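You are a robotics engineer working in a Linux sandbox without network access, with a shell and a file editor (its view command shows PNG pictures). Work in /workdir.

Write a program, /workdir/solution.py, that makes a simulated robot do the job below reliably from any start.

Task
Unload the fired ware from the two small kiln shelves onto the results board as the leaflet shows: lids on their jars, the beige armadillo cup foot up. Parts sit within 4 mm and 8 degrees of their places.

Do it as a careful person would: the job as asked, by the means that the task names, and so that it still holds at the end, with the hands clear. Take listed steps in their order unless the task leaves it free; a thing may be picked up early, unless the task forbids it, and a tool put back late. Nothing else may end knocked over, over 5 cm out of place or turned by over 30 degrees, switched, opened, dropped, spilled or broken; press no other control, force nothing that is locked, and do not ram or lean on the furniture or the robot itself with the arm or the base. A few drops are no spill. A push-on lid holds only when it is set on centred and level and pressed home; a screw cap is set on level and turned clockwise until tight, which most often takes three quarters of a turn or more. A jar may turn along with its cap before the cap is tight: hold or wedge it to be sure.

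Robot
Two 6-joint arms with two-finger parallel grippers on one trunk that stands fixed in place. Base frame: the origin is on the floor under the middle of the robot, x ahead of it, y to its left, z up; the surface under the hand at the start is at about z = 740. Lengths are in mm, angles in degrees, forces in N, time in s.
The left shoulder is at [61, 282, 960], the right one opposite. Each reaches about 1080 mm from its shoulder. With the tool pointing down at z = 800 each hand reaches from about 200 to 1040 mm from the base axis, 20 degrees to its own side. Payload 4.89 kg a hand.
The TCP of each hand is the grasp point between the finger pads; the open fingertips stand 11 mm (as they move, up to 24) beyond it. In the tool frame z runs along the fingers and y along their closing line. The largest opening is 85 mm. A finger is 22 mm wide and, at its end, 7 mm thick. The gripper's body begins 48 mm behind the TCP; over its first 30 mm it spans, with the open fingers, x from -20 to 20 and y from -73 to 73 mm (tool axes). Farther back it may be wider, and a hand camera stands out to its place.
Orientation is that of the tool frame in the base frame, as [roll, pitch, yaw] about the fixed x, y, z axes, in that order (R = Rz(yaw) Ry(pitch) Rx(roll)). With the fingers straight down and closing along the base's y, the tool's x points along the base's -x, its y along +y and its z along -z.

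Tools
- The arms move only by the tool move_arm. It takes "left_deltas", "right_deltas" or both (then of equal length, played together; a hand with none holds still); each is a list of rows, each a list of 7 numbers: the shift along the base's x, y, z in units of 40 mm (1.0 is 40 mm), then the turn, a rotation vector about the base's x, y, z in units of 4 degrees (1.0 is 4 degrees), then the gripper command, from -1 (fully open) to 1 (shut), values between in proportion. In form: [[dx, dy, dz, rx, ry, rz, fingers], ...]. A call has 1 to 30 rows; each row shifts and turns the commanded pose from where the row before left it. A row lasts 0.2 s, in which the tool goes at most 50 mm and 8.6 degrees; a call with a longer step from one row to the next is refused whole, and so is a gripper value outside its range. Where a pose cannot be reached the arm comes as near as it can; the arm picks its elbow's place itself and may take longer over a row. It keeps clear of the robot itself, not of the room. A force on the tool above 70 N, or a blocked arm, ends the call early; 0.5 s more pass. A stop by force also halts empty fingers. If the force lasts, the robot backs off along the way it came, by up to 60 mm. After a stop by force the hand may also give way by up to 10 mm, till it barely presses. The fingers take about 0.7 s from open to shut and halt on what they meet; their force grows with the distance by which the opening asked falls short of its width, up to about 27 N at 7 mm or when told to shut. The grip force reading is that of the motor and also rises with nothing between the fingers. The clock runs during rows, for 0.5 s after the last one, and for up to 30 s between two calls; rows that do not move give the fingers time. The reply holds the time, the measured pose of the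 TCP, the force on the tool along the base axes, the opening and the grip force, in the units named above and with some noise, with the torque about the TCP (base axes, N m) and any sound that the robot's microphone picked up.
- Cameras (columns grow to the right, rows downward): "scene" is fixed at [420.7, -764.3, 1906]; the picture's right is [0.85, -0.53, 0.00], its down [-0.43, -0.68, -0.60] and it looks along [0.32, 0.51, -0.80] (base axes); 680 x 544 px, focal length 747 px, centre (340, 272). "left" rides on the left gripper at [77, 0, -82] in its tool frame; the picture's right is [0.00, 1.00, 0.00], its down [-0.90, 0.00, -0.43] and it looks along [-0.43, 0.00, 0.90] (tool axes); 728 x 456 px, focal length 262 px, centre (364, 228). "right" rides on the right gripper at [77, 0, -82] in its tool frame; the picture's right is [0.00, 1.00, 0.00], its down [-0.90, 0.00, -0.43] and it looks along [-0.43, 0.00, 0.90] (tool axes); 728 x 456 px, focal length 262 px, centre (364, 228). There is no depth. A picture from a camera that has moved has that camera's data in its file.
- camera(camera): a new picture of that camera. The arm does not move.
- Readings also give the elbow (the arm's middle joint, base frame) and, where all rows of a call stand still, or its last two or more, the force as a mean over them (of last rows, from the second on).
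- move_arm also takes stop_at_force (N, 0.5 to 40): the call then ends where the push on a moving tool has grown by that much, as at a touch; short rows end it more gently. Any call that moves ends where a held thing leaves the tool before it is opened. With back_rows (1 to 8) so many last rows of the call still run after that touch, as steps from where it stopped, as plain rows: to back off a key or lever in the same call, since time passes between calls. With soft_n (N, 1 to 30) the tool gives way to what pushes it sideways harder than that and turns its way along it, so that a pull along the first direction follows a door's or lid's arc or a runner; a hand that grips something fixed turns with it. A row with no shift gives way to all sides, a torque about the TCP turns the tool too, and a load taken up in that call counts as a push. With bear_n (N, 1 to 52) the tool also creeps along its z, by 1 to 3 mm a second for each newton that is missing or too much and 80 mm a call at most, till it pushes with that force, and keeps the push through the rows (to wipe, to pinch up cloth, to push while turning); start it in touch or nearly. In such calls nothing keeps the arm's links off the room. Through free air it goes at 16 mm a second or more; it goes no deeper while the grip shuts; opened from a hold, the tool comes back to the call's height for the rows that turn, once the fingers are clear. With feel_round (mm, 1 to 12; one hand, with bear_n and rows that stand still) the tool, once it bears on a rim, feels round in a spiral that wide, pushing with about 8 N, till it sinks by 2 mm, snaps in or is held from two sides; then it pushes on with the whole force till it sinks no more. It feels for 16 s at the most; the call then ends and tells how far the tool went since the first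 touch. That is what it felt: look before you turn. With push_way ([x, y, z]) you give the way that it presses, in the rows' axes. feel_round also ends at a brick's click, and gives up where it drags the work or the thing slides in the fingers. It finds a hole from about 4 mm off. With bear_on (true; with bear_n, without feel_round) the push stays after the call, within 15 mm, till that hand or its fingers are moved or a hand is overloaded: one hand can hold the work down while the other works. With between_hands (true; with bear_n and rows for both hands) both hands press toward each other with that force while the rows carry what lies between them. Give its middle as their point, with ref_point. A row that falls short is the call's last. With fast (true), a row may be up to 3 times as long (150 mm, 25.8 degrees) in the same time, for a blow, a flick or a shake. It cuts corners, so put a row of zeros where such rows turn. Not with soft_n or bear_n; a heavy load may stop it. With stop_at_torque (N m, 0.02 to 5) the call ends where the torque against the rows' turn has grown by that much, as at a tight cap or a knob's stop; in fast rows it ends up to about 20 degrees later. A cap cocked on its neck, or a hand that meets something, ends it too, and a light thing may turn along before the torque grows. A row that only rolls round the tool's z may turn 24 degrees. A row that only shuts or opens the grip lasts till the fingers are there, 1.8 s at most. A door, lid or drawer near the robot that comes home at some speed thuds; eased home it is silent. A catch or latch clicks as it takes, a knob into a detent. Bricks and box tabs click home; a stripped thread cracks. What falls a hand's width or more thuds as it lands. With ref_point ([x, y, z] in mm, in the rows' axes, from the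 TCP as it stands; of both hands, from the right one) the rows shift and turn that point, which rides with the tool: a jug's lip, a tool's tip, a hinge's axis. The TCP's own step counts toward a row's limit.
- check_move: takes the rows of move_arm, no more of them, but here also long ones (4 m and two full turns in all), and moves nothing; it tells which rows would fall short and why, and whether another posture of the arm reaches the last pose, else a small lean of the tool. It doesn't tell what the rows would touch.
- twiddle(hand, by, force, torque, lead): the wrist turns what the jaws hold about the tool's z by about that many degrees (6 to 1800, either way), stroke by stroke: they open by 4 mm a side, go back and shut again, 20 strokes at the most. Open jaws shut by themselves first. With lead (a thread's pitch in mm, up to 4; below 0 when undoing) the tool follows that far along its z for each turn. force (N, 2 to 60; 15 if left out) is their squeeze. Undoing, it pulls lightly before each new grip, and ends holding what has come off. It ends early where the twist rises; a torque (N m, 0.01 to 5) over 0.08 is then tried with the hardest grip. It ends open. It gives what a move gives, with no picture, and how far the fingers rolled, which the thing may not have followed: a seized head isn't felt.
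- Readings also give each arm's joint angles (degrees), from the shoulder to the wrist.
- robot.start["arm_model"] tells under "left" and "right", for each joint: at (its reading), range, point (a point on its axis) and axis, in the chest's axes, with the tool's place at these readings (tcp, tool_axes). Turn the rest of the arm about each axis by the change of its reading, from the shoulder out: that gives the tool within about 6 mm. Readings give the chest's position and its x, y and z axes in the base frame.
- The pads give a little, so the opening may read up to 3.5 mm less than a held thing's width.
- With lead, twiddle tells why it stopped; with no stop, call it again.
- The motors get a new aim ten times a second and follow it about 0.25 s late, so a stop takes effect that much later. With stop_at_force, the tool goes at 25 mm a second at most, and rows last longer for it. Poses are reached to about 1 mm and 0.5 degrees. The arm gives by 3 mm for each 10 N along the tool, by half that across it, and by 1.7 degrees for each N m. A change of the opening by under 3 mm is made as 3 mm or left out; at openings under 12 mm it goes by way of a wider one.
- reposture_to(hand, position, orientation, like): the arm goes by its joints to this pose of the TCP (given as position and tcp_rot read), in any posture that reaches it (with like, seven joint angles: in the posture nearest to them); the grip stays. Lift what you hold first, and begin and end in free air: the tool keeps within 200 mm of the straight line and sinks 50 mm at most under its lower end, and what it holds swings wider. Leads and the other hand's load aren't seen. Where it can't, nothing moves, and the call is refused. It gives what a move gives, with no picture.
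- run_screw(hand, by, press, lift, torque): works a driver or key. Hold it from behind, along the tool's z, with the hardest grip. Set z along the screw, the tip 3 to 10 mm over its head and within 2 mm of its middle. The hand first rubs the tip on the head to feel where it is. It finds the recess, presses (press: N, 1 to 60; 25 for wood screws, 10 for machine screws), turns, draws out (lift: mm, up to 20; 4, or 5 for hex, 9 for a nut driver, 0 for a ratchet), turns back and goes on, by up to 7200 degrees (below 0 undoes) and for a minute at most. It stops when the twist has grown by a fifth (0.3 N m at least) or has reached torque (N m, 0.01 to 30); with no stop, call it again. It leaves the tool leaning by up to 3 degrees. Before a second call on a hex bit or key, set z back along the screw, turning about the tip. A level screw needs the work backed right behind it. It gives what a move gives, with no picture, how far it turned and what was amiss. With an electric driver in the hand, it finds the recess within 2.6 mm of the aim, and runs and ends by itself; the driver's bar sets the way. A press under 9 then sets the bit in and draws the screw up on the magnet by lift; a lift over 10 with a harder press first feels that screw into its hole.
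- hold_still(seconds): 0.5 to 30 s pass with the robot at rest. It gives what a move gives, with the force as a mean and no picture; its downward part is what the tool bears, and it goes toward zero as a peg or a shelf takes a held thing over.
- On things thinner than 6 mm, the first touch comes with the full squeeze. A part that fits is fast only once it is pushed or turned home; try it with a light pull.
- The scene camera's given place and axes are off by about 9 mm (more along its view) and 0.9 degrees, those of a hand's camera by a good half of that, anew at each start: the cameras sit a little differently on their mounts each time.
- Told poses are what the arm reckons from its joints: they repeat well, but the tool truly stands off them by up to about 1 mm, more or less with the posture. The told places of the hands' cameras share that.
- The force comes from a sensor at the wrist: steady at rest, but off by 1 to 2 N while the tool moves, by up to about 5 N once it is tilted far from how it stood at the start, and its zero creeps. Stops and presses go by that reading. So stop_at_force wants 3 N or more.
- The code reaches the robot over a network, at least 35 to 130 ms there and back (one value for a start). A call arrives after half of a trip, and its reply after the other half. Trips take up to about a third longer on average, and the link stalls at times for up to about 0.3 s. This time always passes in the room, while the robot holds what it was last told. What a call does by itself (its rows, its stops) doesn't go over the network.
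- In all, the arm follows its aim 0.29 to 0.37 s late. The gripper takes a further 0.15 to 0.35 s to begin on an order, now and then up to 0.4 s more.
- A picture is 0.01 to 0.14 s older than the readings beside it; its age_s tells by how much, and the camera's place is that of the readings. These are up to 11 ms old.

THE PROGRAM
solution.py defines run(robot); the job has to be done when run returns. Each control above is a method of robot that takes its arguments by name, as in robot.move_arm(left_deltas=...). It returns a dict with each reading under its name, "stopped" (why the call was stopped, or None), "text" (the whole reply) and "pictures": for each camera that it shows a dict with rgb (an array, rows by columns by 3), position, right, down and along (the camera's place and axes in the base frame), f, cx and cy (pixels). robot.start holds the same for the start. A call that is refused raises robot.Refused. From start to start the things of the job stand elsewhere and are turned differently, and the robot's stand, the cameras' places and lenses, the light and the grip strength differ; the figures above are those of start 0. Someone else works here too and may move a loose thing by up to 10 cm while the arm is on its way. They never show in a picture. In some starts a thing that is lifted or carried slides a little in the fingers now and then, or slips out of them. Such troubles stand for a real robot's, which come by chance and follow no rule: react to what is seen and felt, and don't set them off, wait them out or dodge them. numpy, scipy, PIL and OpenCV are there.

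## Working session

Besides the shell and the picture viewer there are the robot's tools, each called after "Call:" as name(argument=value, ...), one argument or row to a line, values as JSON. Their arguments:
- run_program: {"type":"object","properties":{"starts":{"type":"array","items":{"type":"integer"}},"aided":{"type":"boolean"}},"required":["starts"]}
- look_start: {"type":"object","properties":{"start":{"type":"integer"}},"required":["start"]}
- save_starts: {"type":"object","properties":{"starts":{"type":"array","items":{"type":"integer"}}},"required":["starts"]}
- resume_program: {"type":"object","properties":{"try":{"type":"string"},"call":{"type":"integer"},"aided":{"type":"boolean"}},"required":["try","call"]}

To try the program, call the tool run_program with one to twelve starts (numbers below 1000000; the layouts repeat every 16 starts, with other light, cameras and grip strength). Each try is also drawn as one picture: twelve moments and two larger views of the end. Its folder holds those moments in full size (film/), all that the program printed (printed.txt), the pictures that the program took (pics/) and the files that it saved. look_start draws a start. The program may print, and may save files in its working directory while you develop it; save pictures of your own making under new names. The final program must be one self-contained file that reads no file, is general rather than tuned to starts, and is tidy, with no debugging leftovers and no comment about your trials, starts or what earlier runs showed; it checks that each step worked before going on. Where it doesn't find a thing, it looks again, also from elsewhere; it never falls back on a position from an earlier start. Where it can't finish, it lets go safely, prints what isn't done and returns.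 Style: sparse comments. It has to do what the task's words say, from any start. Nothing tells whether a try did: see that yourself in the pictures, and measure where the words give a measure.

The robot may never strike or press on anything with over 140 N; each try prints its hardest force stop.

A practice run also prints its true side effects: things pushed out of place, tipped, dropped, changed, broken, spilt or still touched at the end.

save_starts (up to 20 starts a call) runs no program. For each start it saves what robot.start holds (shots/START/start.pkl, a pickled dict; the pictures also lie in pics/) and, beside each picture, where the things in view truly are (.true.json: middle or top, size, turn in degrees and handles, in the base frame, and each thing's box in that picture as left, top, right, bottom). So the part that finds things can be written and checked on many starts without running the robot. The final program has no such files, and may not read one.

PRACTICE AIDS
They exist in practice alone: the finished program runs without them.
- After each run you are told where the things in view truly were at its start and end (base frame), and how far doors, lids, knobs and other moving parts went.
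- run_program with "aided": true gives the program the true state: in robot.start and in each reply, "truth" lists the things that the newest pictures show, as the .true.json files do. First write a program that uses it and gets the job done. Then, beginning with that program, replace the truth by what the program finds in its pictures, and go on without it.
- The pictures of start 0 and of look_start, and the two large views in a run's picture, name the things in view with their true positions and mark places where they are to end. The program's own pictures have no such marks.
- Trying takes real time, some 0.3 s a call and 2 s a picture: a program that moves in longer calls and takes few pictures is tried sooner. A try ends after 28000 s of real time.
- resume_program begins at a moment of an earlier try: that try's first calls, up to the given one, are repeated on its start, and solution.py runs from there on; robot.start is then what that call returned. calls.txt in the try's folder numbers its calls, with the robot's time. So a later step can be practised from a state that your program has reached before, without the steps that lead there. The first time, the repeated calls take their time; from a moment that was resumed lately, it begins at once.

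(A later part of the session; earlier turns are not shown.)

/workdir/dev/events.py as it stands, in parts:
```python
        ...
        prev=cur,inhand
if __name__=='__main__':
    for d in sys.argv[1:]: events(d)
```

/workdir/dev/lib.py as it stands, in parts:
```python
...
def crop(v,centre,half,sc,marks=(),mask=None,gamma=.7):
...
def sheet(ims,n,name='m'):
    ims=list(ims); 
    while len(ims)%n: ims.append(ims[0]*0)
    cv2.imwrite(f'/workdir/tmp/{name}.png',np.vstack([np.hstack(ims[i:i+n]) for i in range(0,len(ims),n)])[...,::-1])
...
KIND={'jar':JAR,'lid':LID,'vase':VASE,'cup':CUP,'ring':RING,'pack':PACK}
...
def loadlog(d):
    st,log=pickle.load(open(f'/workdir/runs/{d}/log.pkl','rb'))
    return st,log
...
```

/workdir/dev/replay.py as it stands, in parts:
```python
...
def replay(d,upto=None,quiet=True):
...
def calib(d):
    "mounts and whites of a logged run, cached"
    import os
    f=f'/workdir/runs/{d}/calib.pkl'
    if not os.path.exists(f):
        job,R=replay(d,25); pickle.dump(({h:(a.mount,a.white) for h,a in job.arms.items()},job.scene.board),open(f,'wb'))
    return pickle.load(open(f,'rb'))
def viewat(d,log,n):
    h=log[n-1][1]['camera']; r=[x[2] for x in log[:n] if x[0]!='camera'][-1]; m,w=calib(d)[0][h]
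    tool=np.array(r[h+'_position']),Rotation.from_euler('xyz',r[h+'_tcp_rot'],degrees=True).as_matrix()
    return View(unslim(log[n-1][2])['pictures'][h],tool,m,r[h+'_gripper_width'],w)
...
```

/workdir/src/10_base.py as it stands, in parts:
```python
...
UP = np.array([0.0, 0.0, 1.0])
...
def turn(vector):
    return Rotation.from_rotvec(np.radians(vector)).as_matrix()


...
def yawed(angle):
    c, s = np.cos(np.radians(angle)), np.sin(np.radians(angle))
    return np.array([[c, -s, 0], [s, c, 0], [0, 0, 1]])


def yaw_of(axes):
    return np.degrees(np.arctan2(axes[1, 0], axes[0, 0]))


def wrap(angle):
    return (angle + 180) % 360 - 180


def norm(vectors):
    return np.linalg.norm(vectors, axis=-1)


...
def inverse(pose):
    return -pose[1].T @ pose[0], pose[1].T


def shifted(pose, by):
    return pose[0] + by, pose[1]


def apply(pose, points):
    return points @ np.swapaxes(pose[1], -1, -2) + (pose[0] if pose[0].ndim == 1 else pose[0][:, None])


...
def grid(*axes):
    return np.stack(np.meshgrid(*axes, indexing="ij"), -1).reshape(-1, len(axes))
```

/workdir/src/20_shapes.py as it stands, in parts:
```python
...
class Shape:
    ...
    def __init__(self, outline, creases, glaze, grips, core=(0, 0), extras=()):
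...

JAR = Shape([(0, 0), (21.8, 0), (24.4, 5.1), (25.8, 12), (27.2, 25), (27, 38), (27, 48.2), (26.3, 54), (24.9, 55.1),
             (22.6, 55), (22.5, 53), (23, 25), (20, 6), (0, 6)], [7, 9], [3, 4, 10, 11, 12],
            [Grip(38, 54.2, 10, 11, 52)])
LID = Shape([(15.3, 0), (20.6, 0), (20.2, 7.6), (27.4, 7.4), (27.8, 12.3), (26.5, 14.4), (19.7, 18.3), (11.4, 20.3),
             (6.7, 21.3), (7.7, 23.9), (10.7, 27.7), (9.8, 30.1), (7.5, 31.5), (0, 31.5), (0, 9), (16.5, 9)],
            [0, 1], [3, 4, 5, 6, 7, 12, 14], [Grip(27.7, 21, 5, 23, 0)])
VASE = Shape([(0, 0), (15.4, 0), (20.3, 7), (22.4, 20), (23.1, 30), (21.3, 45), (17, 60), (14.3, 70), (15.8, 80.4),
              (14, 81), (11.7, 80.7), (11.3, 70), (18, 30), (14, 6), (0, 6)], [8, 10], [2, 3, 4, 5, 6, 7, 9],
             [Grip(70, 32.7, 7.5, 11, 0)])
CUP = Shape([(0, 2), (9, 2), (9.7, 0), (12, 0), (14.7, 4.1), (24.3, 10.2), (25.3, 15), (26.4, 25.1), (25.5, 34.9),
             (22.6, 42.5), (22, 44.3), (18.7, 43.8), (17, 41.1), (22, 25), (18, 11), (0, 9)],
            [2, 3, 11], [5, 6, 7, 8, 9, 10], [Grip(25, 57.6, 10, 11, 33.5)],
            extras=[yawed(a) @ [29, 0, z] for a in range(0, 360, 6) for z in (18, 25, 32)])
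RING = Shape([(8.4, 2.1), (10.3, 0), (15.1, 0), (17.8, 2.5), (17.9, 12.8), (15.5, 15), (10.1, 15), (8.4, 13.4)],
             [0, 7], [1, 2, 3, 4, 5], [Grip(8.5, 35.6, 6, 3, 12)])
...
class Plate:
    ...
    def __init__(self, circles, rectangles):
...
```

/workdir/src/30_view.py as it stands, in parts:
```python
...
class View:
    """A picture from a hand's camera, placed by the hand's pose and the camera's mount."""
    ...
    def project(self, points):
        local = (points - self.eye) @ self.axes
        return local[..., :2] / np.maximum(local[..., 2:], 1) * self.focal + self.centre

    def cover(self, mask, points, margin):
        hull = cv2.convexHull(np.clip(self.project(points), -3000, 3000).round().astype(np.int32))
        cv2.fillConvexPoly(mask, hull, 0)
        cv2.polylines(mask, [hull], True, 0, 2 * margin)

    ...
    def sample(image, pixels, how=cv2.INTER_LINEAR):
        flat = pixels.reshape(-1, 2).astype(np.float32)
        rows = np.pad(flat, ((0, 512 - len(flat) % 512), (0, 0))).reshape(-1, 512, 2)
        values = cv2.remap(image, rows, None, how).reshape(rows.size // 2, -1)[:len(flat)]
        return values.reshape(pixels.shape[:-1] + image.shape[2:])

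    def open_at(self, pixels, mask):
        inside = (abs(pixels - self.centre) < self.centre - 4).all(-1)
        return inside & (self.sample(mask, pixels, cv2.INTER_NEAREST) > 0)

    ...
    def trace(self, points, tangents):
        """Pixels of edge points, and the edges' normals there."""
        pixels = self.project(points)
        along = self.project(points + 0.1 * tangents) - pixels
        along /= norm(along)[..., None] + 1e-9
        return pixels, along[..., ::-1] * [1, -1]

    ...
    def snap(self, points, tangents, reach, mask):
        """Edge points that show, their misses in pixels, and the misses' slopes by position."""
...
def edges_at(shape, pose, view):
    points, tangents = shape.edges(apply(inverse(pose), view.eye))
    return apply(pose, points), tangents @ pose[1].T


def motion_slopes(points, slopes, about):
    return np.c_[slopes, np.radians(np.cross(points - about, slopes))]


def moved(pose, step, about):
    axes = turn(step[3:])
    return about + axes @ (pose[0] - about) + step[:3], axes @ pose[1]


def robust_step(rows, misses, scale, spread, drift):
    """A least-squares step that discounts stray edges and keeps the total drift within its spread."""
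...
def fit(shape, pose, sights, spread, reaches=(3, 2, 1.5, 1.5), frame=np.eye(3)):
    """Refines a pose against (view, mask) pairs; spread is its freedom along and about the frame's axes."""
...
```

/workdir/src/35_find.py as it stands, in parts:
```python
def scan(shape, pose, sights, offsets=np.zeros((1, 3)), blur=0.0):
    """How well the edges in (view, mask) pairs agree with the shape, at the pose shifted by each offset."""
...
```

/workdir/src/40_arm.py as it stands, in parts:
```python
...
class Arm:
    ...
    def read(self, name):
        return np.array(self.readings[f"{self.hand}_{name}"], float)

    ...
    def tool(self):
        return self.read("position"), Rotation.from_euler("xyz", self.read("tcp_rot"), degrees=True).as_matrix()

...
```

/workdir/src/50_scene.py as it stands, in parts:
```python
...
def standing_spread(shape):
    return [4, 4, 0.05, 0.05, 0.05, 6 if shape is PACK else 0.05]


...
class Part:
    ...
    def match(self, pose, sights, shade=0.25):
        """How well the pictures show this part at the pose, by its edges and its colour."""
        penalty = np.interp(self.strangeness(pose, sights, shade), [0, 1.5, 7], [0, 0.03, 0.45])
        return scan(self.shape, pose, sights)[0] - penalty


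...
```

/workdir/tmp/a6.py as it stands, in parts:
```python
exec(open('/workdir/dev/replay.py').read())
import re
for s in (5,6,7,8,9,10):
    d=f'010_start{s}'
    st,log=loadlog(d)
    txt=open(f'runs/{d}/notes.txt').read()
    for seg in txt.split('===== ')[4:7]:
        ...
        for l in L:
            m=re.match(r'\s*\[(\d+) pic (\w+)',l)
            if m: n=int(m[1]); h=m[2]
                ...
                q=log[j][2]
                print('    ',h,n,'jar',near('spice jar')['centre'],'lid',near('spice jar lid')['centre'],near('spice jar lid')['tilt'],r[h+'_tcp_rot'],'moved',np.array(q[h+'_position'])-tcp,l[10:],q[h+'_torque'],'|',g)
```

```bash
cd /workdir; cat > tmp/a7.py <<'E'
exec(open('/workdir/dev/replay.py').read())
import re
ims=[];cases=[]
for s in (5,6,7,8,9,10):
    d=f'010_start{s}'
    st,log=loadlog(d)
    L=open(f'runs/{d}/notes.txt').read().splitlines()
    for l in L:
        m=re.match(r'\s*\[(\d+) pic (\w+)',l)
        if m: n=int(m[1]); h=m[2]
        if l.startswith('jar '):
            v=viewat(d,log,n); p=np.array(re.findall(r'[-\d.]+',l)[1:4],float)
            t=min((t for t in log[n-1][2]['truth'] if t['name']=='spice jar'),key=lambda t:norm(np.array(t['centre'])-p))
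            cases.append((d,n,p,t['centre']))
            ims.append(crop(v,p+UP*45,60,3,[(edges_at(JAR,(p,np.eye(3)),v)[0],(0,255,0))]))
pickle.dump(cases,open('tmp/jarcases.pkl','wb'))
sheet(ims[:12],4)
E
python3 tmp/a7.py
```

```text
(no output)
```

View /workdir/tmp/m.png

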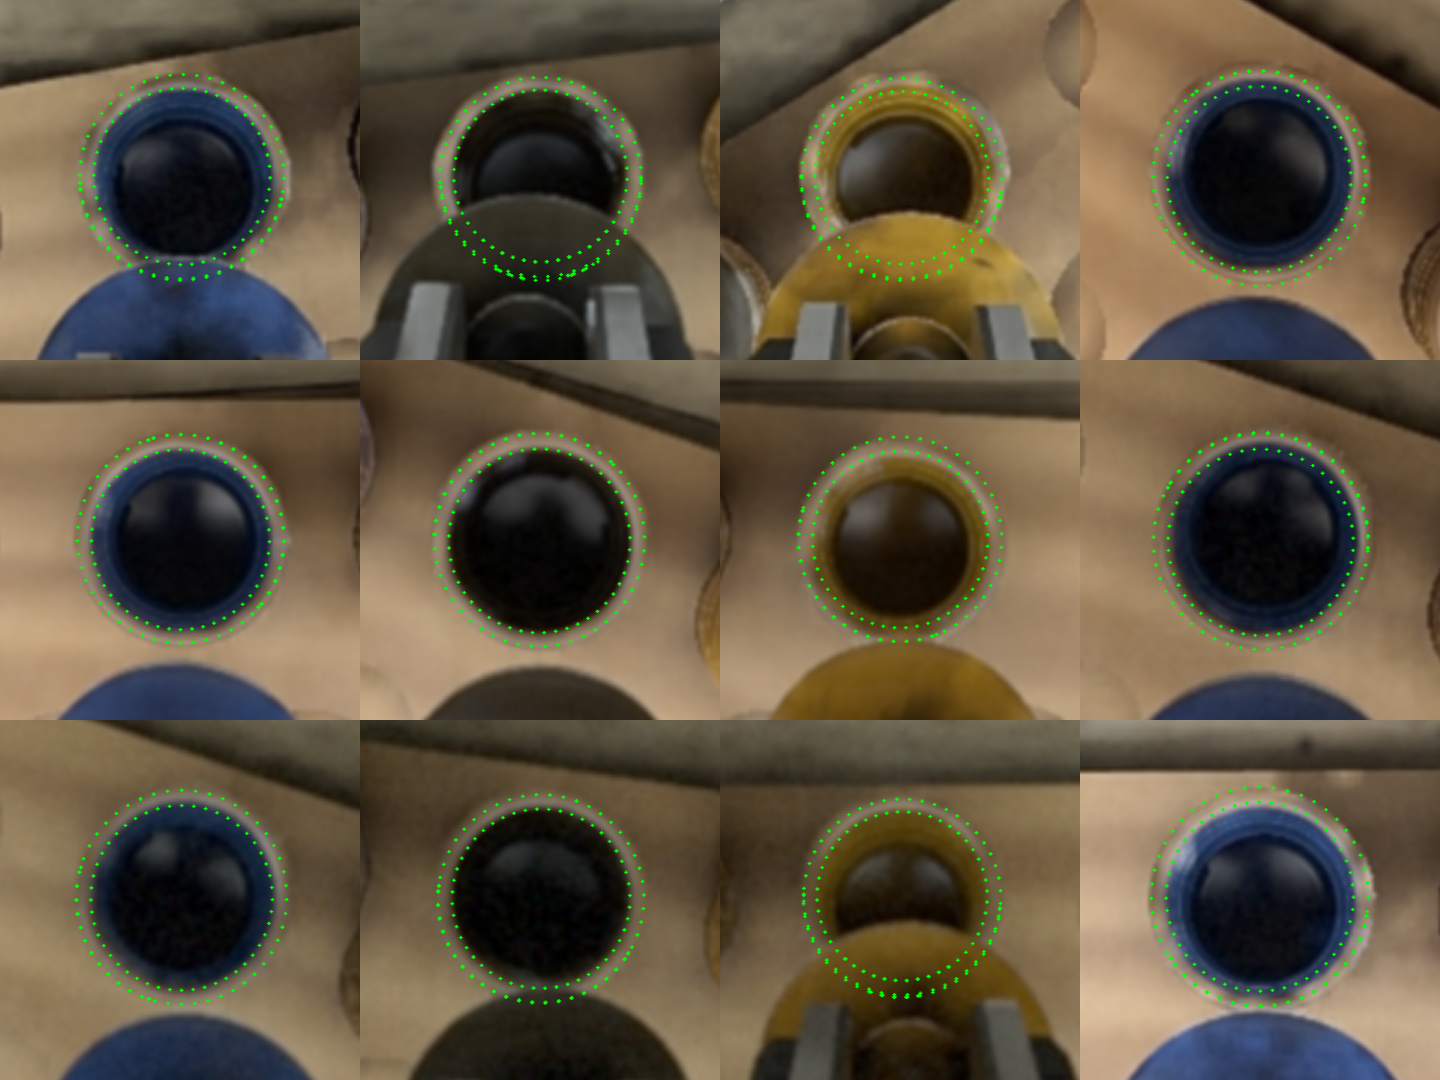

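```bash
cd /workdir; cat > tmp/a8.py <<'E'
exec(open('/workdir/dev/replay.py').read())
cases=pickle.load(open('tmp/jarcases.pkl','rb'))
ims=[]
logs={}
for d,n,p,t in cases:
    if d not in logs: logs={d:loadlog(d)[1]}
    v=viewat(d,logs[d],n)
    R=np.arange(18,31,.1); A=np.radians(np.arange(0,360,1.))
    c=np.array([t[0],t[1],754+54.5])
    for it in range(4):
        P=c+np.stack([R[:,None]*np.cos(A),R[:,None]*np.sin(A),0*R[:,None]*A],-1)
        im=v.sample(v.tone,v.project(P))
        g=norm(im[6:]-im[:-6]); Rm=R[3:-3]
        w=(Rm>21.5)&(Rm<25.8)
        r=Rm[w][g[w].argmax(0)]
        ok=(abs(wrap(np.degrees(A)-yaw_of(v.tool[1])))<120)
        M=np.c_[np.cos(A),np.sin(A),A*0+1]
        W=ok*1.
        for k in range(5):
            s=np.linalg.lstsq(M*W[:,None],r*W,rcond=None)[0]; W=ok/np.sqrt(1+((r-M@s)/.5)**2)
        c[:2]+=s[:2]
    print(d,n,'r %.2f'%s[2],'new-truth',c[:2]-t[:2],'old-truth',p[:2]-t[:2],'eye off',v.eye-c)
    ims.append(np.vstack([(im/16)**2*1.3,np.zeros((4,360,3))]).clip(0,255).astype('u1'))
    for rr in (22,24,26,28): ims[-1][int((rr-18)*10),::12]=(0,255,0)
sheet(ims,3)
E
python3 tmp/a8.py
```

```text
010_start5 97 r 22.83 new-truth [-0.66 -0.45] old-truth [-0.1 -0.1] eye off [-13.2    4.02 201.67]
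010_start5 115 r 22.66 new-truth [-0.47 -0.25] old-truth [-0.4 -0.6] eye off [-27.61   2.23 203.34]
010_start5 133 r 22.85 new-truth [-0.65 -0.31] old-truth [-1.5  1.2] eye off [-15.04  12.95 204.39]
010_start6 115 r 22.94 new-truth [-0.74  0.1 ] old-truth [-1.9 -0.6] eye off [  6.37  -1.12 195.88]
010_start7 95 r 22.87 new-truth [-0.32  0.64] old-truth [0.1 0.8] eye off [  3.84  -5.69 202.04]
010_start7 114 r 22.77 new-truth [-0.46  0.23] old-truth [-0.4  0.3] eye off [  4.29   3.18 198.83]
010_start7 132 r 22.91 new-truth [-0.19 -0.27] old-truth [ 1.5 -0.2] eye off [ -0.99   2.54 204.3 ]
010_start8 113 r 22.73 new-truth [-0.52  0.42] old-truth [-2.2  1. ] eye off [ 10.29   1.81 193.06]
010_start9 113 r 22.70 new-truth [-0.71 -0.22] old-truth [-1.5  0.1] eye off [ -3.     2.47 199.31]
010_start9 130 r 22.57 new-truth [-0.94 -0.39] old-truth [-1.3 -0.4] eye off [ -9.69   1.79 201.7 ]
010_start9 147 r 22.46 new-truth [-0.24  0.18] old-truth [-1.   0.1] eye off [-26.15   1.42 207.72]
010_start10 103 r 22.83 new-truth [-0.05 -0.09] old-truth [1.4 0.1] eye off [ -7.01  -1.02 191.51]
010_start10 121 r 22.61 new-truth [ 0.65 -0.6 ] old-truth [ 0.5 -0.9] eye off [-20.62  -0.49 206.95]
```

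View /workdir/tmp/m.png

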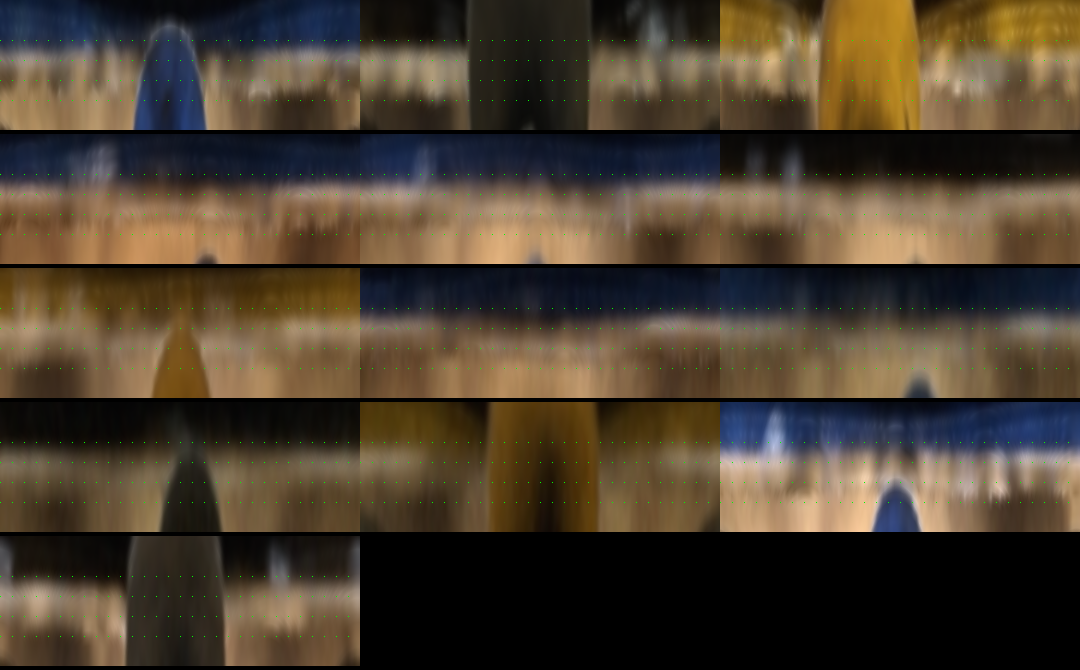

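```bash
cd /workdir; cat > dev/bench_make.py <<'E'
exec(open('/workdir/dev/replay.py').read())
import re,os
TK={'spice jar':JAR,'spice jar lid':LID,'posy vase':VASE,'armadillo cup':CUP,'draw ring':RING}
def shapename(s): return [k for k,v in KIND.items() if v is s][0]
def calib2(d):
    f=f'/workdir/runs/{d}/calib.pkl'
    return calib(d)
out=[]
for d in sys.argv[1:]:
    st,log=loadlog(d)
    f=f'runs/{d}/notes.txt'; f=f if os.path.exists(f) else f'runs/{d}/printed.txt'
    name=None
    for l in open(f).read().splitlines():
        if l.startswith('====='): name=' '.join(l.split()[1:3])
        m=re.match(r'\s*\[(\d+) pic (\w+)',l)
        if m: n=int(m[1]); h=m[2]
        kind=l.split(' ')[0]
        if kind in('pick','placed','jar') and name!='cone pack':
            v=viewat(d,log,n); T=[t for t in log[n-1][2]['truth'] if t['name'] in TK]
            shape=JAR if kind=='jar' else KIND[name.split()[1]]
            C=[t for t in T if TK[t['name']] is shape]
            t=min(C,key=lambda t:norm((np.array(t['centre'])-v.tool[0])[:2]-(50*v.tool[1][:2,0] if kind=='jar' else 0)))
            c=np.array(t['centre'])
            if norm((c-v.tool[0])[:2])>70 or t['tilt']>1: continue
            base=min((765,754,762,801.5),key=lambda z:abs(z+shape.height/2-c[2]))
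            pose=np.array([c[0],c[1],base]),np.eye(3)
            if name=='beige cup' and kind=='placed': pose=np.array([c[0],c[1],754+shape.height]),turn([180,0,0])
            mask=v.free.copy()
            for o in T:
                oc=np.array(o['centre'])
                if o is not t and norm(oc-v.eye)<norm(c-v.eye) and (oc-v.eye)@v.axes[:,2]>45: v.cover(mask,TK[o['name']].hull+oc-TK[o['name']].middle,3)
            p=list(log[n-1][2]['pictures'].values())[0]
            out.append(dict(d=d,n=n,h=h,kind=kind,name=name,shape=shapename(shape),pose=pose,mask=cv2.imencode('.png',mask)[1],pic={k:p[k] for k in('rgb','f','cx','cy')},tool=v.tool,mount=calib(d)[0][h][0],white=v.white,width=v.width,board=calib(d)[1]))
pickle.dump(out,open('tmp/bench.pkl','wb')); print(len(out))
E
time python3 dev/bench_make.py 008_start0 009_start{1,2,3,4} 010_start{5,6,7,8,9,10}
cat > dev/bench.py <<'E'
exec(open('/workdir/dev/replay.py').read())
B=pickle.load(open('/workdir/tmp/bench.pkl','rb'))
def sight_of(b):
    v=View({**b['pic'],'rgb':cv2.imdecode(b['pic']['rgb'],1)},b['tool'],b['mount'],b['width'],b['white']); return v,cv2.imdecode(b['mask'],0)
def evaluate(fns,sel=lambda b:True):
    rng=np.random.default_rng(0); res={k:[] for k in fns}; keys=[]
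    for b in B:
        if not sel(b): continue
        s=[sight_of(b)]; shape=KIND[b['shape']]
        for rep in range(2):
            p0=shifted(b['pose'],np.r_[rng.uniform(-2.5,2.5,2),0])
            head=yawed(yaw_of(b['tool'][1]))
            keys.append((b['shape'],'jar' if b['kind']=='jar' else b['kind'],b['d'],b['n'],b['name']))
            for k,f in fns.items(): res[k].append(((f(shape,p0,s)[0]-b['pose'][0])@head)[:2])
    for k in fns:
        E=np.array(res[k]); print('==',k,'rms %.2f'%np.sqrt((E**2).sum(1).mean()),'n>1.3',(norm(E)>1.3).sum(),'of',len(E))
        line=[]
        for g in sorted(set(x[:2] for x in keys)):
            e=E[[x[:2]==g for x in keys]]; line.append('%s/%s m(%.1f,%.1f) sd(%.2f,%.2f) max %.1f'%(*g,*e.mean(0),*e.std(0),norm(e).max()))
        for i in range(0,len(line),3): print('    '+' | '.join(line[i:i+3]))
    return keys,res
def old(shape,pose,sights,span=4,reaches=(3,2,1.5,1.5)):
    offsets=grid(*[np.arange(-span,span+1,2)]*2,[0])
    scores=scan(shape,pose,sights,offsets,1.0)-0.004*norm(offsets)
    return fit(shape,shifted(pose,offsets[scores.argmax()]),sights,standing_spread(shape),reaches)
E
cat > tmp/b1.py <<'E'
exec(open('/workdir/dev/bench.py').read())
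evaluate({'old':old,'wide':lambda s,p,v:old(s,p,v,4,(6,4,4,3,3)),'wide2':lambda s,p,v:old(s,p,v,4,(6,5,5,4,4))})
E
time python3 tmp/b1.py
```

```text
260
== old rms 1.60 n>1.3 121 of 520
    cup/pick m(-0.2,-0.1) sd(0.51,0.48) max 2.2 | cup/placed m(-0.1,-0.1) sd(0.37,0.29) max 0.8 | jar/jar m(1.4,-0.5) sd(2.35,1.82) max 9.3
    jar/pick m(0.2,-0.1) sd(0.62,0.71) max 2.2 | jar/placed m(0.4,-0.1) sd(0.79,0.75) max 2.5 | lid/pick m(-0.1,-0.2) sd(0.37,0.41) max 1.3
    lid/placed m(0.0,-0.0) sd(0.39,0.40) max 1.2 | ring/pick m(-0.2,0.0) sd(0.52,0.50) max 2.3 | ring/placed m(-0.4,0.1) sd(0.71,0.42) max 2.8
    vase/pick m(-0.9,-0.1) sd(0.82,0.63) max 2.4 | vase/placed m(-0.7,0.1) sd(1.13,0.42) max 2.6
== wide rms 1.37 n>1.3 90 of 520
    cup/pick m(-0.2,-0.1) sd(0.37,0.47) max 1.2 | cup/placed m(-0.1,-0.1) sd(0.34,0.29) max 0.8 | jar/jar m(0.8,-0.5) sd(2.06,1.70) max 9.0
    jar/pick m(0.2,-0.1) sd(0.49,0.57) max 1.9 | jar/placed m(0.3,-0.2) sd(0.54,0.72) max 2.4 | lid/pick m(-0.1,-0.2) sd(0.37,0.40) max 1.2
    lid/placed m(0.0,-0.1) sd(0.40,0.40) max 1.2 | ring/pick m(-0.2,0.1) sd(0.47,0.29) max 0.9 | ring/placed m(-0.3,-0.1) sd(0.45,0.49) max 1.9
    vase/pick m(-0.9,-0.0) sd(0.87,0.59) max 2.1 | vase/placed m(-0.9,-0.1) sd(0.97,0.48) max 2.0
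== wide2 rms 1.33 n>1.3 88 of 520
    cup/pick m(-0.3,-0.1) sd(0.36,0.46) max 1.3 | cup/placed m(-0.3,-0.1) sd(0.36,0.29) max 1.2 | jar/jar m(0.7,-0.4) sd(2.03,1.60) max 9.1
    jar/pick m(0.1,-0.1) sd(0.48,0.54) max 1.9 | jar/placed m(0.3,-0.2) sd(0.53,0.71) max 2.3 | lid/pick m(-0.1,-0.1) sd(0.36,0.40) max 1.2
    lid/placed m(0.0,-0.1) sd(0.40,0.43) max 1.3 | ring/pick m(-0.2,0.1) sd(0.46,0.28) max 1.0 | ring/placed m(-0.4,-0.1) sd(0.54,0.55) max 2.0
    vase/pick m(-0.9,-0.0) sd(0.82,0.56) max 2.1 | vase/placed m(-0.8,-0.2) sd(0.94,0.47) max 1.9
real	0m8.605s
user	0m7.874s
sys	0m0.848s

real	0m18.905s
user	0m19.015s
sys	0m0.084s
```

```bash
cd /workdir; cat > tmp/b2.py <<'E'
exec(open('/workdir/dev/bench.py').read())
ims=[]
rng=np.random.default_rng(1)
for sh,k in (('vase',4),('jar',4),('ring',4)):
    C=[b for b in B if b['shape']==sh and b['kind']!='jar']
    for i in rng.choice(len(C),k,replace=False):
        b=C[i]; v,m=sight_of(b); S=KIND[sh]
        half=60 if sh!='ring' else 45
        ims.append(crop(v,apply(b['pose'],S.middle*1.4),half,180/half,[(edges_at(S,b['pose'],v)[0],(0,255,0))]))
sheet(ims,4)
E
python3 tmp/b2.py; cat dev/refine.py | head -60
```

```text
exec(open('dev/lib.py').read())
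P5=pickle.load(open('runs/005_start0/pics.pkl','rb')); P3=pickle.load(open('runs/003_start0/pics.pkl','rb'))
T=json.load(open('shots/0/pics/000_scene.true.json'))['things'][1:]
K={'cup':CUP,'jar':JAR,'lid':LID,'vase':VASE,'ring':RING}
things=[(t['name'].split()[-1],np.array([*t['centre'][:2],765.])) for t in T]
CUP.__init__([(0, 2), (9, 2), (9.5, 0), (12.5, 0), (15, 4), (24, 10), (26, 15), (27, 25), (25.8, 35), (22.8,42.5),(21.8, 44),
             (18.5, 44),(17.4,42), (22, 25), (18, 11), (0, 9)], [2, 3, 10], [5, 6, 7, 8, 9])
V3=[mkview(p) for p in P3 if p['tag'] in ('shelf','near','far')]
def mask(v,me):
    m=v.free.copy(); d=norm((me-v.eye)[:2])
    for k,c in things:
        if norm(c-me)>5 and norm((c-v.eye)[:2])<d: v.cover(m,K[k].skin.reshape(-1,3)+c,2)
    return m
for name,k0 in [('ring',0),('cup',8),('lid',16),('vase',24),('jar',32)]:
    S=K[name]; inst=[]
    for k,c in things:
        if k!=name: continue
        for v in V3:
            u=v.project(c+S.middle)
            if norm(c-v.eye)<300 and (abs(u-v.centre)<[300,190]).all() and v.free[int(u[1]),int(u[0])]: inst.append([(c,np.eye(3)),[(v,mask(v,c))],[3,3,.3,.01,.01,.01]])
    c=np.array([*{'ring':(853,-417),'cup':(802,-357),'lid':(904,-478),'vase':(948,-409),'jar':(1004,-469)}[name],765.])
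    for i in range(4):
        v=mkview(P5[k0+i]); inst+= [[(c,np.eye(3)),[(v,v.free)],[3,3,.3,.01,.01,.01]]]*2
    vs=[]
    for i in (5,6,7):
        p=P5[k0+i]; v=mkview(p); m=v.free.copy()
        if i<7:
            for b in gripper_blocks(p['read']['right_gripper_width']): v.cover(m,apply(toolof(p,'right'),b.reshape(-1,3)),1)
        vs.append((v,m))
    inst+=[[(np.array([760,0,1020.5]),np.eye(3)),vs,[3,3,1,5,5,.01]]]*3
    O0=S.outline.copy(); n=len(O0)
    for it,reach in enumerate((3,2.5,2,2,1.5,1.5,1.5)):
        rows=[];ms=[]
        for pose0,views,sp in inst:
            pose=fit(S,pose0,views,sp,(4,3,2,1.5))
            for v,m in views:
                X,miss,sl=v.snap(*edges_at(S,pose,v),reach,m)
                L=apply(inverse(pose),X); s=sl@pose[1]; r=norm(L[:,:2]); rz=np.c_[r,L[:,2]]
                a=S.outline; b=np.roll(a,-1,0); t=np.clip(((rz[:,None]-a)*(b-a)).sum(2)/((b-a)**2).sum(1),0,1)
                j=norm(a+(b-a)*t[...,None]-rz[:,None]).argmin(1); t=t[np.arange(len(j)),j]
                g=np.c_[(s[:,:2]*L[:,:2]).sum(1)/r,s[:,2]]
                J=np.zeros((len(j),n,2)); J[np.arange(len(j)),j]+=g*(1-t)[:,None]; J[np.arange(len(j)),(j+1)%n]+=g*t[:,None]
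                rows.append(J.reshape(len(j),2*n)); ms.append(miss)
        rows=np.vstack(rows); ms=np.concatenate(ms)
        sp=np.tile([.5,.25],(n,1)); sp[O0[:,0]==0,0]=1e-4; sp[(O0[:,1]==0),1]=1e-4
        st=robust_step(rows,ms,reach/3,sp.ravel(),(S.outline-O0).ravel())
        S.__init__(S.outline+st.reshape(-1,2)*(sp>1e-3),S.creases,S.glaze)
    print(name,len(inst),len(ms),np.median(abs(ms)).round(2),[(round(float(a),1),round(float(b),1),int(c)) for (a,b),c in zip(S.outline,(abs(rows[:,::2])>.1).sum(0))])
```

View /workdir/tmp/m.png

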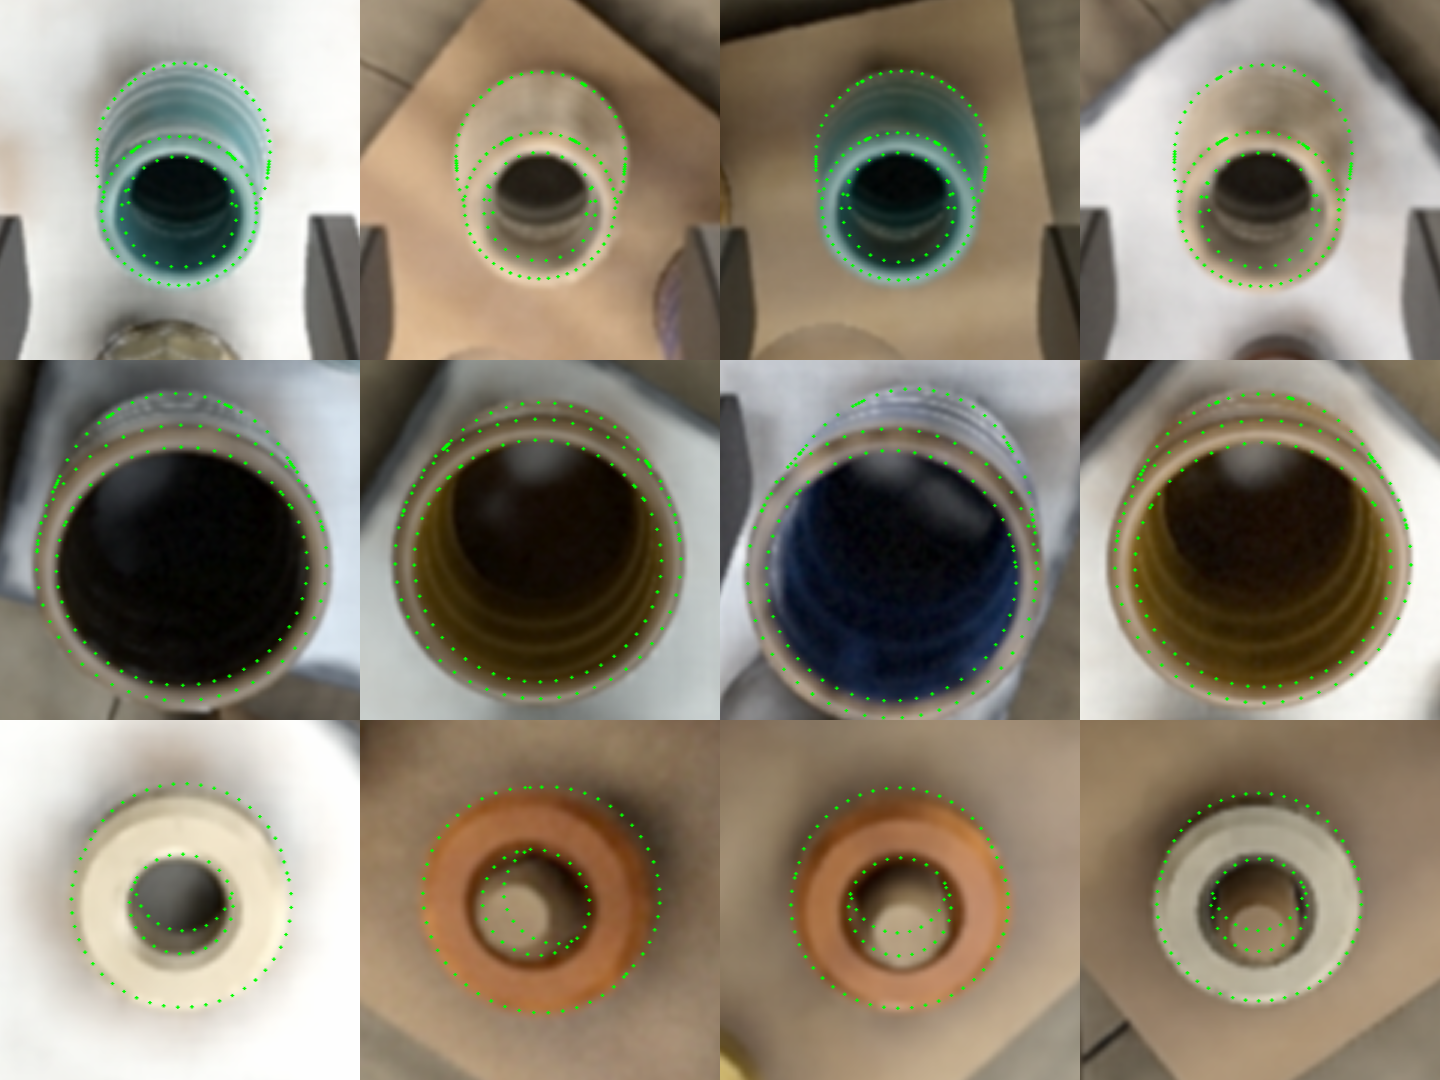

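```bash
cd /workdir; python3 - <<'E'
s=open('dev/bench.py').read()
s=s.replace("def sight_of","B=[b for b in B if b['kind']!='jar' or b['d'][:3]>='010']\ndef sight_of",1)
open('dev/bench.py','w').write(s)
E
cat > dev/refine2.py <<'E'
exec(open('/workdir/dev/bench.py').read())
def redo(S,outline,creases=None,glaze=None): S.__init__(outline,creases or S.creases,glaze or S.glaze,S.grips,S.core,S.extras)
redo(VASE,[(0, 0), (15.4, 0), (20.3, 7), (22.4, 20), (23.1, 30), (21.3, 45), (17, 60), (14.3, 70), (16.3, 79.5),(15.2, 81), (13.2, 81), (11.3, 70), (18, 30), (14, 6), (0, 6)])
redo(RING,[(8.4, 2.1), (10.3, 0), (15.1, 0), (17.8, 2.5), (17.9, 12.8), (15.5, 15), (10.1, 15), (8.4, 13.4)],[1,2,5,6])
if __name__=='__main__':
  for name in sys.argv[1:]:
    S=KIND[name]; inst=[(b['pose'],[sight_of(b)]) for b in B if b['shape']==name][::1 if name in('vase','ring') else 2]
    O0=S.outline.copy(); n=len(O0)
    for it,reach in enumerate((4,3,3,2.5,2.5,2.5)):
        rows=[];ms=[]
        for pose0,views in inst:
            pose=fit(S,pose0,views,[.15,.15,.05,.01,.01,.01],(4,4))
            for v,m in views:
                X,miss,sl=v.snap(*edges_at(S,pose,v),reach,m)[:3]
                L=apply(inverse(pose),X); s=sl@pose[1]; r=norm(L[:,:2]); rz=np.c_[r,L[:,2]]
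                a=S.outline; b=np.roll(a,-1,0); t=np.clip(((rz[:,None]-a)*(b-a)).sum(2)/((b-a)**2).sum(1),0,1)
                j=norm(a+(b-a)*t[...,None]-rz[:,None]).argmin(1); t=t[np.arange(len(j)),j]
                g=np.c_[(s[:,:2]*L[:,:2]).sum(1)/r,s[:,2]]
                J=np.zeros((len(j),n,2)); J[np.arange(len(j)),j]+=g*(1-t)[:,None]; J[np.arange(len(j)),(j+1)%n]+=g*t[:,None]
                rows.append(J.reshape(len(j),2*n)); ms.append(miss)
        rows=np.vstack(rows); ms=np.concatenate(ms)
        sp=np.tile([.15,.06],(n,1)); sp[O0[:,0]==0,0]=1e-4; sp[(O0[:,1]==0),1]=1e-4
        st=robust_step(rows,ms,reach/3,sp.ravel(),(S.outline-O0).ravel())
        redo(S,S.outline+st.reshape(-1,2)*(sp>1e-3))
    print(name,len(inst),len(ms),np.median(abs(ms)).round(2),[(round(float(a),1),round(float(b),1),int(c)) for (a,b),c in zip(S.outline,(abs(rows[:,::2])>.1).sum(0))])
E
python3 dev/refine2.py vase ring jar lid cup
```

```text
vase 20 3028 0.5 [(0.0, 0.0, 0), (15.4, 0.0, 0), (20.3, 7.0, 0), (22.6, 20.0, 367), (23.1, 30.0, 558), (21.2, 45.0, 306), (17.0, 60.0, 0), (14.3, 70.0, 5), (16.8, 79.6, 942), (15.2, 81.0, 0), (12.9, 81.1, 916), (10.7, 70.0, 252), (18.0, 30.0, 0), (14.0, 6.0, 0), (0.0, 6.0, 0)]
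ring 35 4850 0.5 [(8.5, 2.1, 337), (10.3, 0.0, 0), (15.1, 0.0, 0), (17.5, 2.5, 727), (17.9, 12.8, 1335), (15.5, 15.0, 1474), (10.2, 15.0, 791), (8.2, 13.4, 384)]
jar 40 5034 0.5 [(0.0, 0.0, 0), (21.8, 0.0, 0), (24.4, 5.1, 0), (26.0, 12.0, 186), (27.6, 25.0, 516), (26.9, 38.0, 232), (26.9, 48.2, 290), (27.1, 54.1, 1931), (24.9, 55.1, 0), (22.8, 55.1, 1872), (22.3, 53.0, 412), (23.0, 25.0, 0), (20.0, 6.0, 0), (0.0, 6.0, 0)]
lid 30 1819 0.5 [(15.3, 0.0, 0), (20.6, 0.0, 0), (20.2, 7.6, 0), (27.3, 7.4, 157), (27.7, 12.3, 958), (26.5, 14.4, 0), (19.7, 18.3, 0), (11.4, 20.3, 0), (6.7, 21.3, 0), (7.7, 23.9, 0), (10.5, 27.7, 635), (9.9, 30.1, 146), (7.5, 31.5, 0), (0.0, 31.5, 0), (0.0, 9.0, 0), (16.5, 9.0, 0)]
cup 18 2529 0.5 [(0.0, 2.0, 0), (9.0, 2.0, 0), (9.7, 0.0, 0), (12.0, 0.0, 0), (14.7, 4.1, 0), (24.3, 10.2, 0), (25.4, 15.0, 116), (26.2, 25.1, 313), (25.5, 34.9, 557), (22.7, 42.5, 139), (22.1, 44.3, 157), (18.6, 43.8, 745), (16.8, 41.1, 710), (22.0, 25.0, 7), (18.0, 11.0, 0), (0.0, 9.0, 0)]
```

```bash
cd /workdir; python3 - <<'E'
def sub(f,a,b,c=1):
    s=open(f).read(); assert a in s,(f,a); open(f,'w').write(s.replace(a,b,c))
f='src/20_shapes.py'
sub(f,'''(25.8, 12), (27.2, 25), (27, 38), (27, 48.2), (26.3, 54), (24.9, 55.1),
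             (22.6, 55), (22.5, 53),''','''(26, 12), (27.5, 25), (27, 38), (27, 48.2), (27.1, 54), (24.9, 55.1),
             (22.8, 55), (22.3, 53),''')
sub(f,'''(22.4, 20), (23.1, 30), (21.3, 45), (17, 60), (14.3, 70), (15.8, 80.4),
              (14, 81), (11.7, 80.7), (11.3, 70),''','''(22.6, 20), (23.1, 30), (21.2, 45), (17, 60), (14.3, 70), (16.7, 79.6),
              (15.2, 81), (12.9, 81), (10.9, 70),''')
sub(f,'''(17.8, 2.5), (17.9, 12.8), (15.5, 15), (10.1, 15), (8.4, 13.4)],
             [0, 7],''','''(17.7, 2.3), (17.9, 12.8), (15.5, 15), (10.2, 15), (8.3, 13.2)],
             [1, 6],''')
E
cat > tmp/b1.py <<'E'
exec(open('/workdir/dev/bench.py').read())
def snap2(self, points, tangents, reach, mask, power):
    pixels, normals = self.trace(points, tangents)
    steps = np.arange(-reach - 0.5, reach + 0.6, 0.25)
    line = pixels[:, None] + normals[:, None] * steps[:, None]
    along = (normals[:, ::-1] * [-1, 1])[:, None]
    tone = sum(self.sample(self.tone, line + k * along) for k in (-1, 0, 1)) / 3
    rise = norm(tone[:, 4:] - tone[:, :-4])
    peak = np.zeros(rise.shape, bool)
    peak[:, 1:-1] = (rise[:, 1:-1] >= rise[:, :-2]) & (rise[:, 1:-1] > rise[:, 2:]) & (rise[:, 1:-1] > 3.5)
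    best = (peak * rise**power * np.exp(-(steps[2:-2] / reach) ** 2)).argmax(1)
    good = peak.any(1) & self.open_at(pixels, mask)
    local = (points - self.eye) @ self.axes
    slope = np.c_[normals, -(normals * local[:, :2]).sum(1) / local[:, 2]] * self.focal / local[:, 2:]
    return points[good], steps[2:-2][best][good], (slope @ self.axes.T)[good], rise[np.arange(len(best)),best][good]
def fit2(shape, pose, sights, spread, reaches, power, wp, frame=np.eye(3)):
    drift, spread = np.zeros(6), np.array(spread, float)
    for reach in reaches:
        about = apply(pose, shape.middle)
        found = [snap2(view,*edges_at(shape, pose, view), reach, mask,power) for view, mask in sights]
        points, misses, slopes, rise = (np.concatenate(column) for column in zip(*found))
        rows=motion_slopes(points, slopes, about); step=np.zeros(6); scale=reach/3
        w0=(np.minimum(rise,30)/15)**wp
        for _ in range(4):
            weights = w0 / (1 + ((misses - rows @ step) / scale) ** 2) / scale ** 2 / 4
            step = np.linalg.solve((rows.T * weights) @ rows + np.diag(spread ** -2.0),(rows.T * weights) @ misses - drift / spread ** 2)
        drift += step
        pose = moved(pose, step, about)
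    return pose
def new(reaches,power,wp):
    def f(shape,pose,sights):
        offsets=grid(*[np.arange(-4,5,2)]*2,[0])
        scores=scan(shape,pose,sights,offsets,1.0)-0.004*norm(offsets)
        return fit2(shape,shifted(pose,offsets[scores.argmax()]),sights,standing_spread(shape),reaches,power,wp)
    return f
evaluate({'old':old,'wide':lambda s,p,v:old(s,p,v,4,(6,4,4,3,3)),'w p1 w1':new((6,4,3,3),1,1),'w p1 w2':new((6,4,3,3),1,2),'p.5 w1':new((6,4,3,2),.5,1)})
E
time python3 tmp/b1.py
```

```text
== old rms 0.75 n>1.3 33 of 458
    cup/pick m(-0.3,-0.1) sd(0.60,0.49) max 2.6 | cup/placed m(-0.1,-0.1) sd(0.39,0.30) max 1.1 | jar/jar m(-0.4,-0.0) sd(0.41,0.44) max 1.1
    jar/pick m(-0.2,-0.1) sd(0.47,0.50) max 2.1 | jar/placed m(0.2,-0.0) sd(0.75,0.71) max 2.3 | lid/pick m(-0.1,-0.2) sd(0.38,0.41) max 1.2
    lid/placed m(0.0,-0.0) sd(0.39,0.41) max 1.2 | ring/pick m(-0.2,0.0) sd(0.49,0.40) max 1.7 | ring/placed m(-0.2,0.0) sd(0.39,0.31) max 1.0
    vase/pick m(-0.8,-0.1) sd(0.50,0.30) max 1.7 | vase/placed m(-0.8,0.0) sd(0.44,0.38) max 1.6
== wide rms 0.69 n>1.3 22 of 458
    cup/pick m(-0.2,-0.1) sd(0.37,0.47) max 1.2 | cup/placed m(-0.1,-0.1) sd(0.33,0.29) max 0.8 | jar/jar m(-0.6,0.0) sd(0.43,0.43) max 1.4
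    jar/pick m(-0.2,-0.1) sd(0.42,0.41) max 1.4 | jar/placed m(-0.0,-0.1) sd(0.46,0.65) max 2.1 | lid/pick m(-0.1,-0.2) sd(0.37,0.40) max 1.2
    lid/placed m(0.0,-0.1) sd(0.40,0.41) max 1.2 | ring/pick m(-0.3,0.1) sd(0.46,0.29) max 1.1 | ring/placed m(-0.2,-0.0) sd(0.38,0.31) max 1.0
    vase/pick m(-0.9,-0.1) sd(0.59,0.30) max 1.8 | vase/placed m(-0.9,-0.0) sd(0.36,0.36) max 1.5
== w p1 w1 rms 0.72 n>1.3 23 of 458
    cup/pick m(-0.3,-0.1) sd(0.38,0.47) max 1.3 | cup/placed m(-0.4,-0.1) sd(0.42,0.32) max 1.1 | jar/jar m(-0.5,0.0) sd(0.42,0.44) max 1.3
    jar/pick m(-0.2,-0.1) sd(0.42,0.41) max 1.4 | jar/placed m(-0.0,-0.1) sd(0.46,0.65) max 2.1 | lid/pick m(-0.1,-0.2) sd(0.37,0.39) max 1.2
    lid/placed m(0.1,-0.1) sd(0.40,0.44) max 1.3 | ring/pick m(-0.5,0.1) sd(0.58,0.29) max 1.8 | ring/placed m(-0.2,0.0) sd(0.39,0.31) max 1.2
    vase/pick m(-0.9,-0.1) sd(0.58,0.30) max 1.8 | vase/placed m(-0.9,-0.0) sd(0.36,0.36) max 1.5
== w p1 w2 rms 0.74 n>1.3 28 of 458
    cup/pick m(-0.3,-0.1) sd(0.37,0.46) max 1.4 | cup/placed m(-0.5,-0.1) sd(0.49,0.35) max 1.3 | jar/jar m(-0.5,0.0) sd(0.41,0.44) max 1.3
    jar/pick m(-0.2,-0.1) sd(0.42,0.40) max 1.3 | jar/placed m(-0.0,-0.1) sd(0.47,0.64) max 2.1 | lid/pick m(-0.1,-0.1) sd(0.38,0.39) max 1.3
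    lid/placed m(0.1,-0.1) sd(0.44,0.45) max 1.3 | ring/pick m(-0.6,0.1) sd(0.70,0.30) max 2.2 | ring/placed m(-0.2,0.0) sd(0.39,0.31) max 1.2
    vase/pick m(-0.9,-0.1) sd(0.58,0.30) max 1.7 | vase/placed m(-0.9,-0.0) sd(0.35,0.33) max 1.5
== p.5 w1 rms 0.69 n>1.3 18 of 458
    cup/pick m(-0.2,-0.1) sd(0.38,0.47) max 1.2 | cup/placed m(-0.3,-0.1) sd(0.38,0.32) max 0.9 | jar/jar m(-0.5,0.0) sd(0.41,0.44) max 1.2
    jar/pick m(-0.2,-0.1) sd(0.41,0.40) max 1.3 | jar/placed m(-0.1,-0.1) sd(0.47,0.63) max 2.1 | lid/pick m(-0.1,-0.2) sd(0.38,0.40) max 1.2
    lid/placed m(0.0,-0.1) sd(0.40,0.42) max 1.3 | ring/pick m(-0.3,0.1) sd(0.53,0.29) max 1.3 | ring/placed m(-0.2,0.0) sd(0.37,0.30) max 1.0
    vase/pick m(-0.9,-0.1) sd(0.56,0.31) max 1.7 | vase/placed m(-0.9,-0.0) sd(0.34,0.35) max 1.5
real	0m21.528s
user	0m21.638s
sys	0m0.088s
```

```bash
cd /workdir; sed -i 's/^redo(VASE/#redo(VASE/; s/^redo(RING/#redo(RING/; s/\[.15,.15,.05,.01,.01,.01\]/[.01,.01,.01,.01,.01,.01]/; s/\[.15,.06\]/[.15,.15]/' dev/refine2.py; python3 dev/refine2.py vase jar lid; cat > tmp/b2.py <<'E'
exec(open('/workdir/dev/bench.py').read())
keys,res=evaluate({'wide':lambda s,p,v:old(s,p,v,4,(6,4,3,3))})
E=np.array(res['wide']); ims=[]; seen=set()
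for i in np.argsort(-norm(E)):
    if keys[i] in seen: continue
    seen.add(keys[i]); print(keys[i],E[i])
    b=[b for b in B if (b['d'],b['n'])==keys[i][2:4]][0]; v,m=sight_of(b); S=KIND[b['shape']]
    p=old(S,b['pose'],[(v,m)],4,(6,4,3,3))
    ims.append(crop(v,apply(b['pose'],S.middle*1.7),60,3,[(edges_at(S,b['pose'],v)[0],(0,255,0)),(edges_at(S,p,v)[0],(255,0,0))]))
    if len(ims)==8: break
sheet(ims,4)
E
python3 tmp/b2.py
```

```text
vase 20 2995 0.5 [(0.0, 0.0, 0), (15.4, 0.0, 0), (20.3, 7.0, 0), (22.7, 20.0, 375), (23.1, 30.0, 539), (21.1, 45.0, 264), (17.0, 60.0, 0), (14.3, 70.0, 11), (16.8, 79.9, 942), (15.2, 81.0, 0), (12.8, 81.4, 908), (10.5, 70.0, 249), (18.0, 30.0, 0), (14.0, 6.0, 0), (0.0, 6.0, 0)]
jar 40 5041 0.5 [(0.0, 0.0, 0), (21.8, 0.0, 0), (24.4, 5.1, 0), (26.1, 12.0, 175), (27.7, 25.0, 503), (26.9, 38.0, 226), (26.9, 48.2, 318), (27.1, 54.2, 1922), (24.9, 55.1, 0), (22.7, 55.2, 1858), (22.3, 53.0, 432), (23.0, 25.0, 0), (20.0, 6.0, 0), (0.0, 6.0, 0)]
lid 30 1829 0.5 [(15.3, 0.0, 0), (20.6, 0.0, 0), (20.2, 7.6, 0), (27.3, 7.4, 159), (27.7, 12.3, 961), (26.5, 14.4, 0), (19.7, 18.3, 0), (11.4, 20.3, 0), (6.7, 21.3, 0), (7.7, 23.9, 0), (10.5, 27.7, 621), (9.9, 30.1, 172), (7.5, 31.5, 0), (0.0, 31.5, 0), (0.0, 9.0, 0), (16.5, 9.0, 0)]
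== wide rms 0.69 n>1.3 20 of 458
    cup/pick m(-0.2,-0.1) sd(0.37,0.47) max 1.2 | cup/placed m(-0.2,-0.1) sd(0.33,0.29) max 0.8 | jar/jar m(-0.6,0.0) sd(0.43,0.43) max 1.3
    jar/pick m(-0.2,-0.1) sd(0.42,0.41) max 1.4 | jar/placed m(-0.0,-0.1) sd(0.47,0.66) max 2.0 | lid/pick m(-0.1,-0.2) sd(0.37,0.40) max 1.2
    lid/placed m(0.0,-0.1) sd(0.40,0.41) max 1.2 | ring/pick m(-0.3,0.1) sd(0.46,0.29) max 1.1 | ring/placed m(-0.2,0.0) sd(0.38,0.31) max 1.0
    vase/pick m(-0.9,-0.1) sd(0.58,0.30) max 1.8 | vase/placed m(-0.9,-0.0) sd(0.36,0.37) max 1.5
('jar', 'placed', '009_start4', 88, 'amber jar') [-0.41 -1.99]
('vase', 'pick', '010_start7', 143, 'white vase') [-1.74 -0.41]
('jar', 'placed', '009_start4', 70, 'black jar') [-1.06 -1.4 ]
('vase', 'pick', '009_start1', 134, 'white vase') [-1.7  -0.19]
('vase', 'pick', '010_start9', 157, 'white vase') [-1.65  0.34]
('jar', 'placed', '010_start10', 94, 'amber jar') [1.12 1.06]
('vase', 'placed', '010_start7', 156, 'white vase') [-1.43  0.47]
('jar', 'pick', '009_start4', 73, 'amber jar') [ 0.11 -1.36]
```

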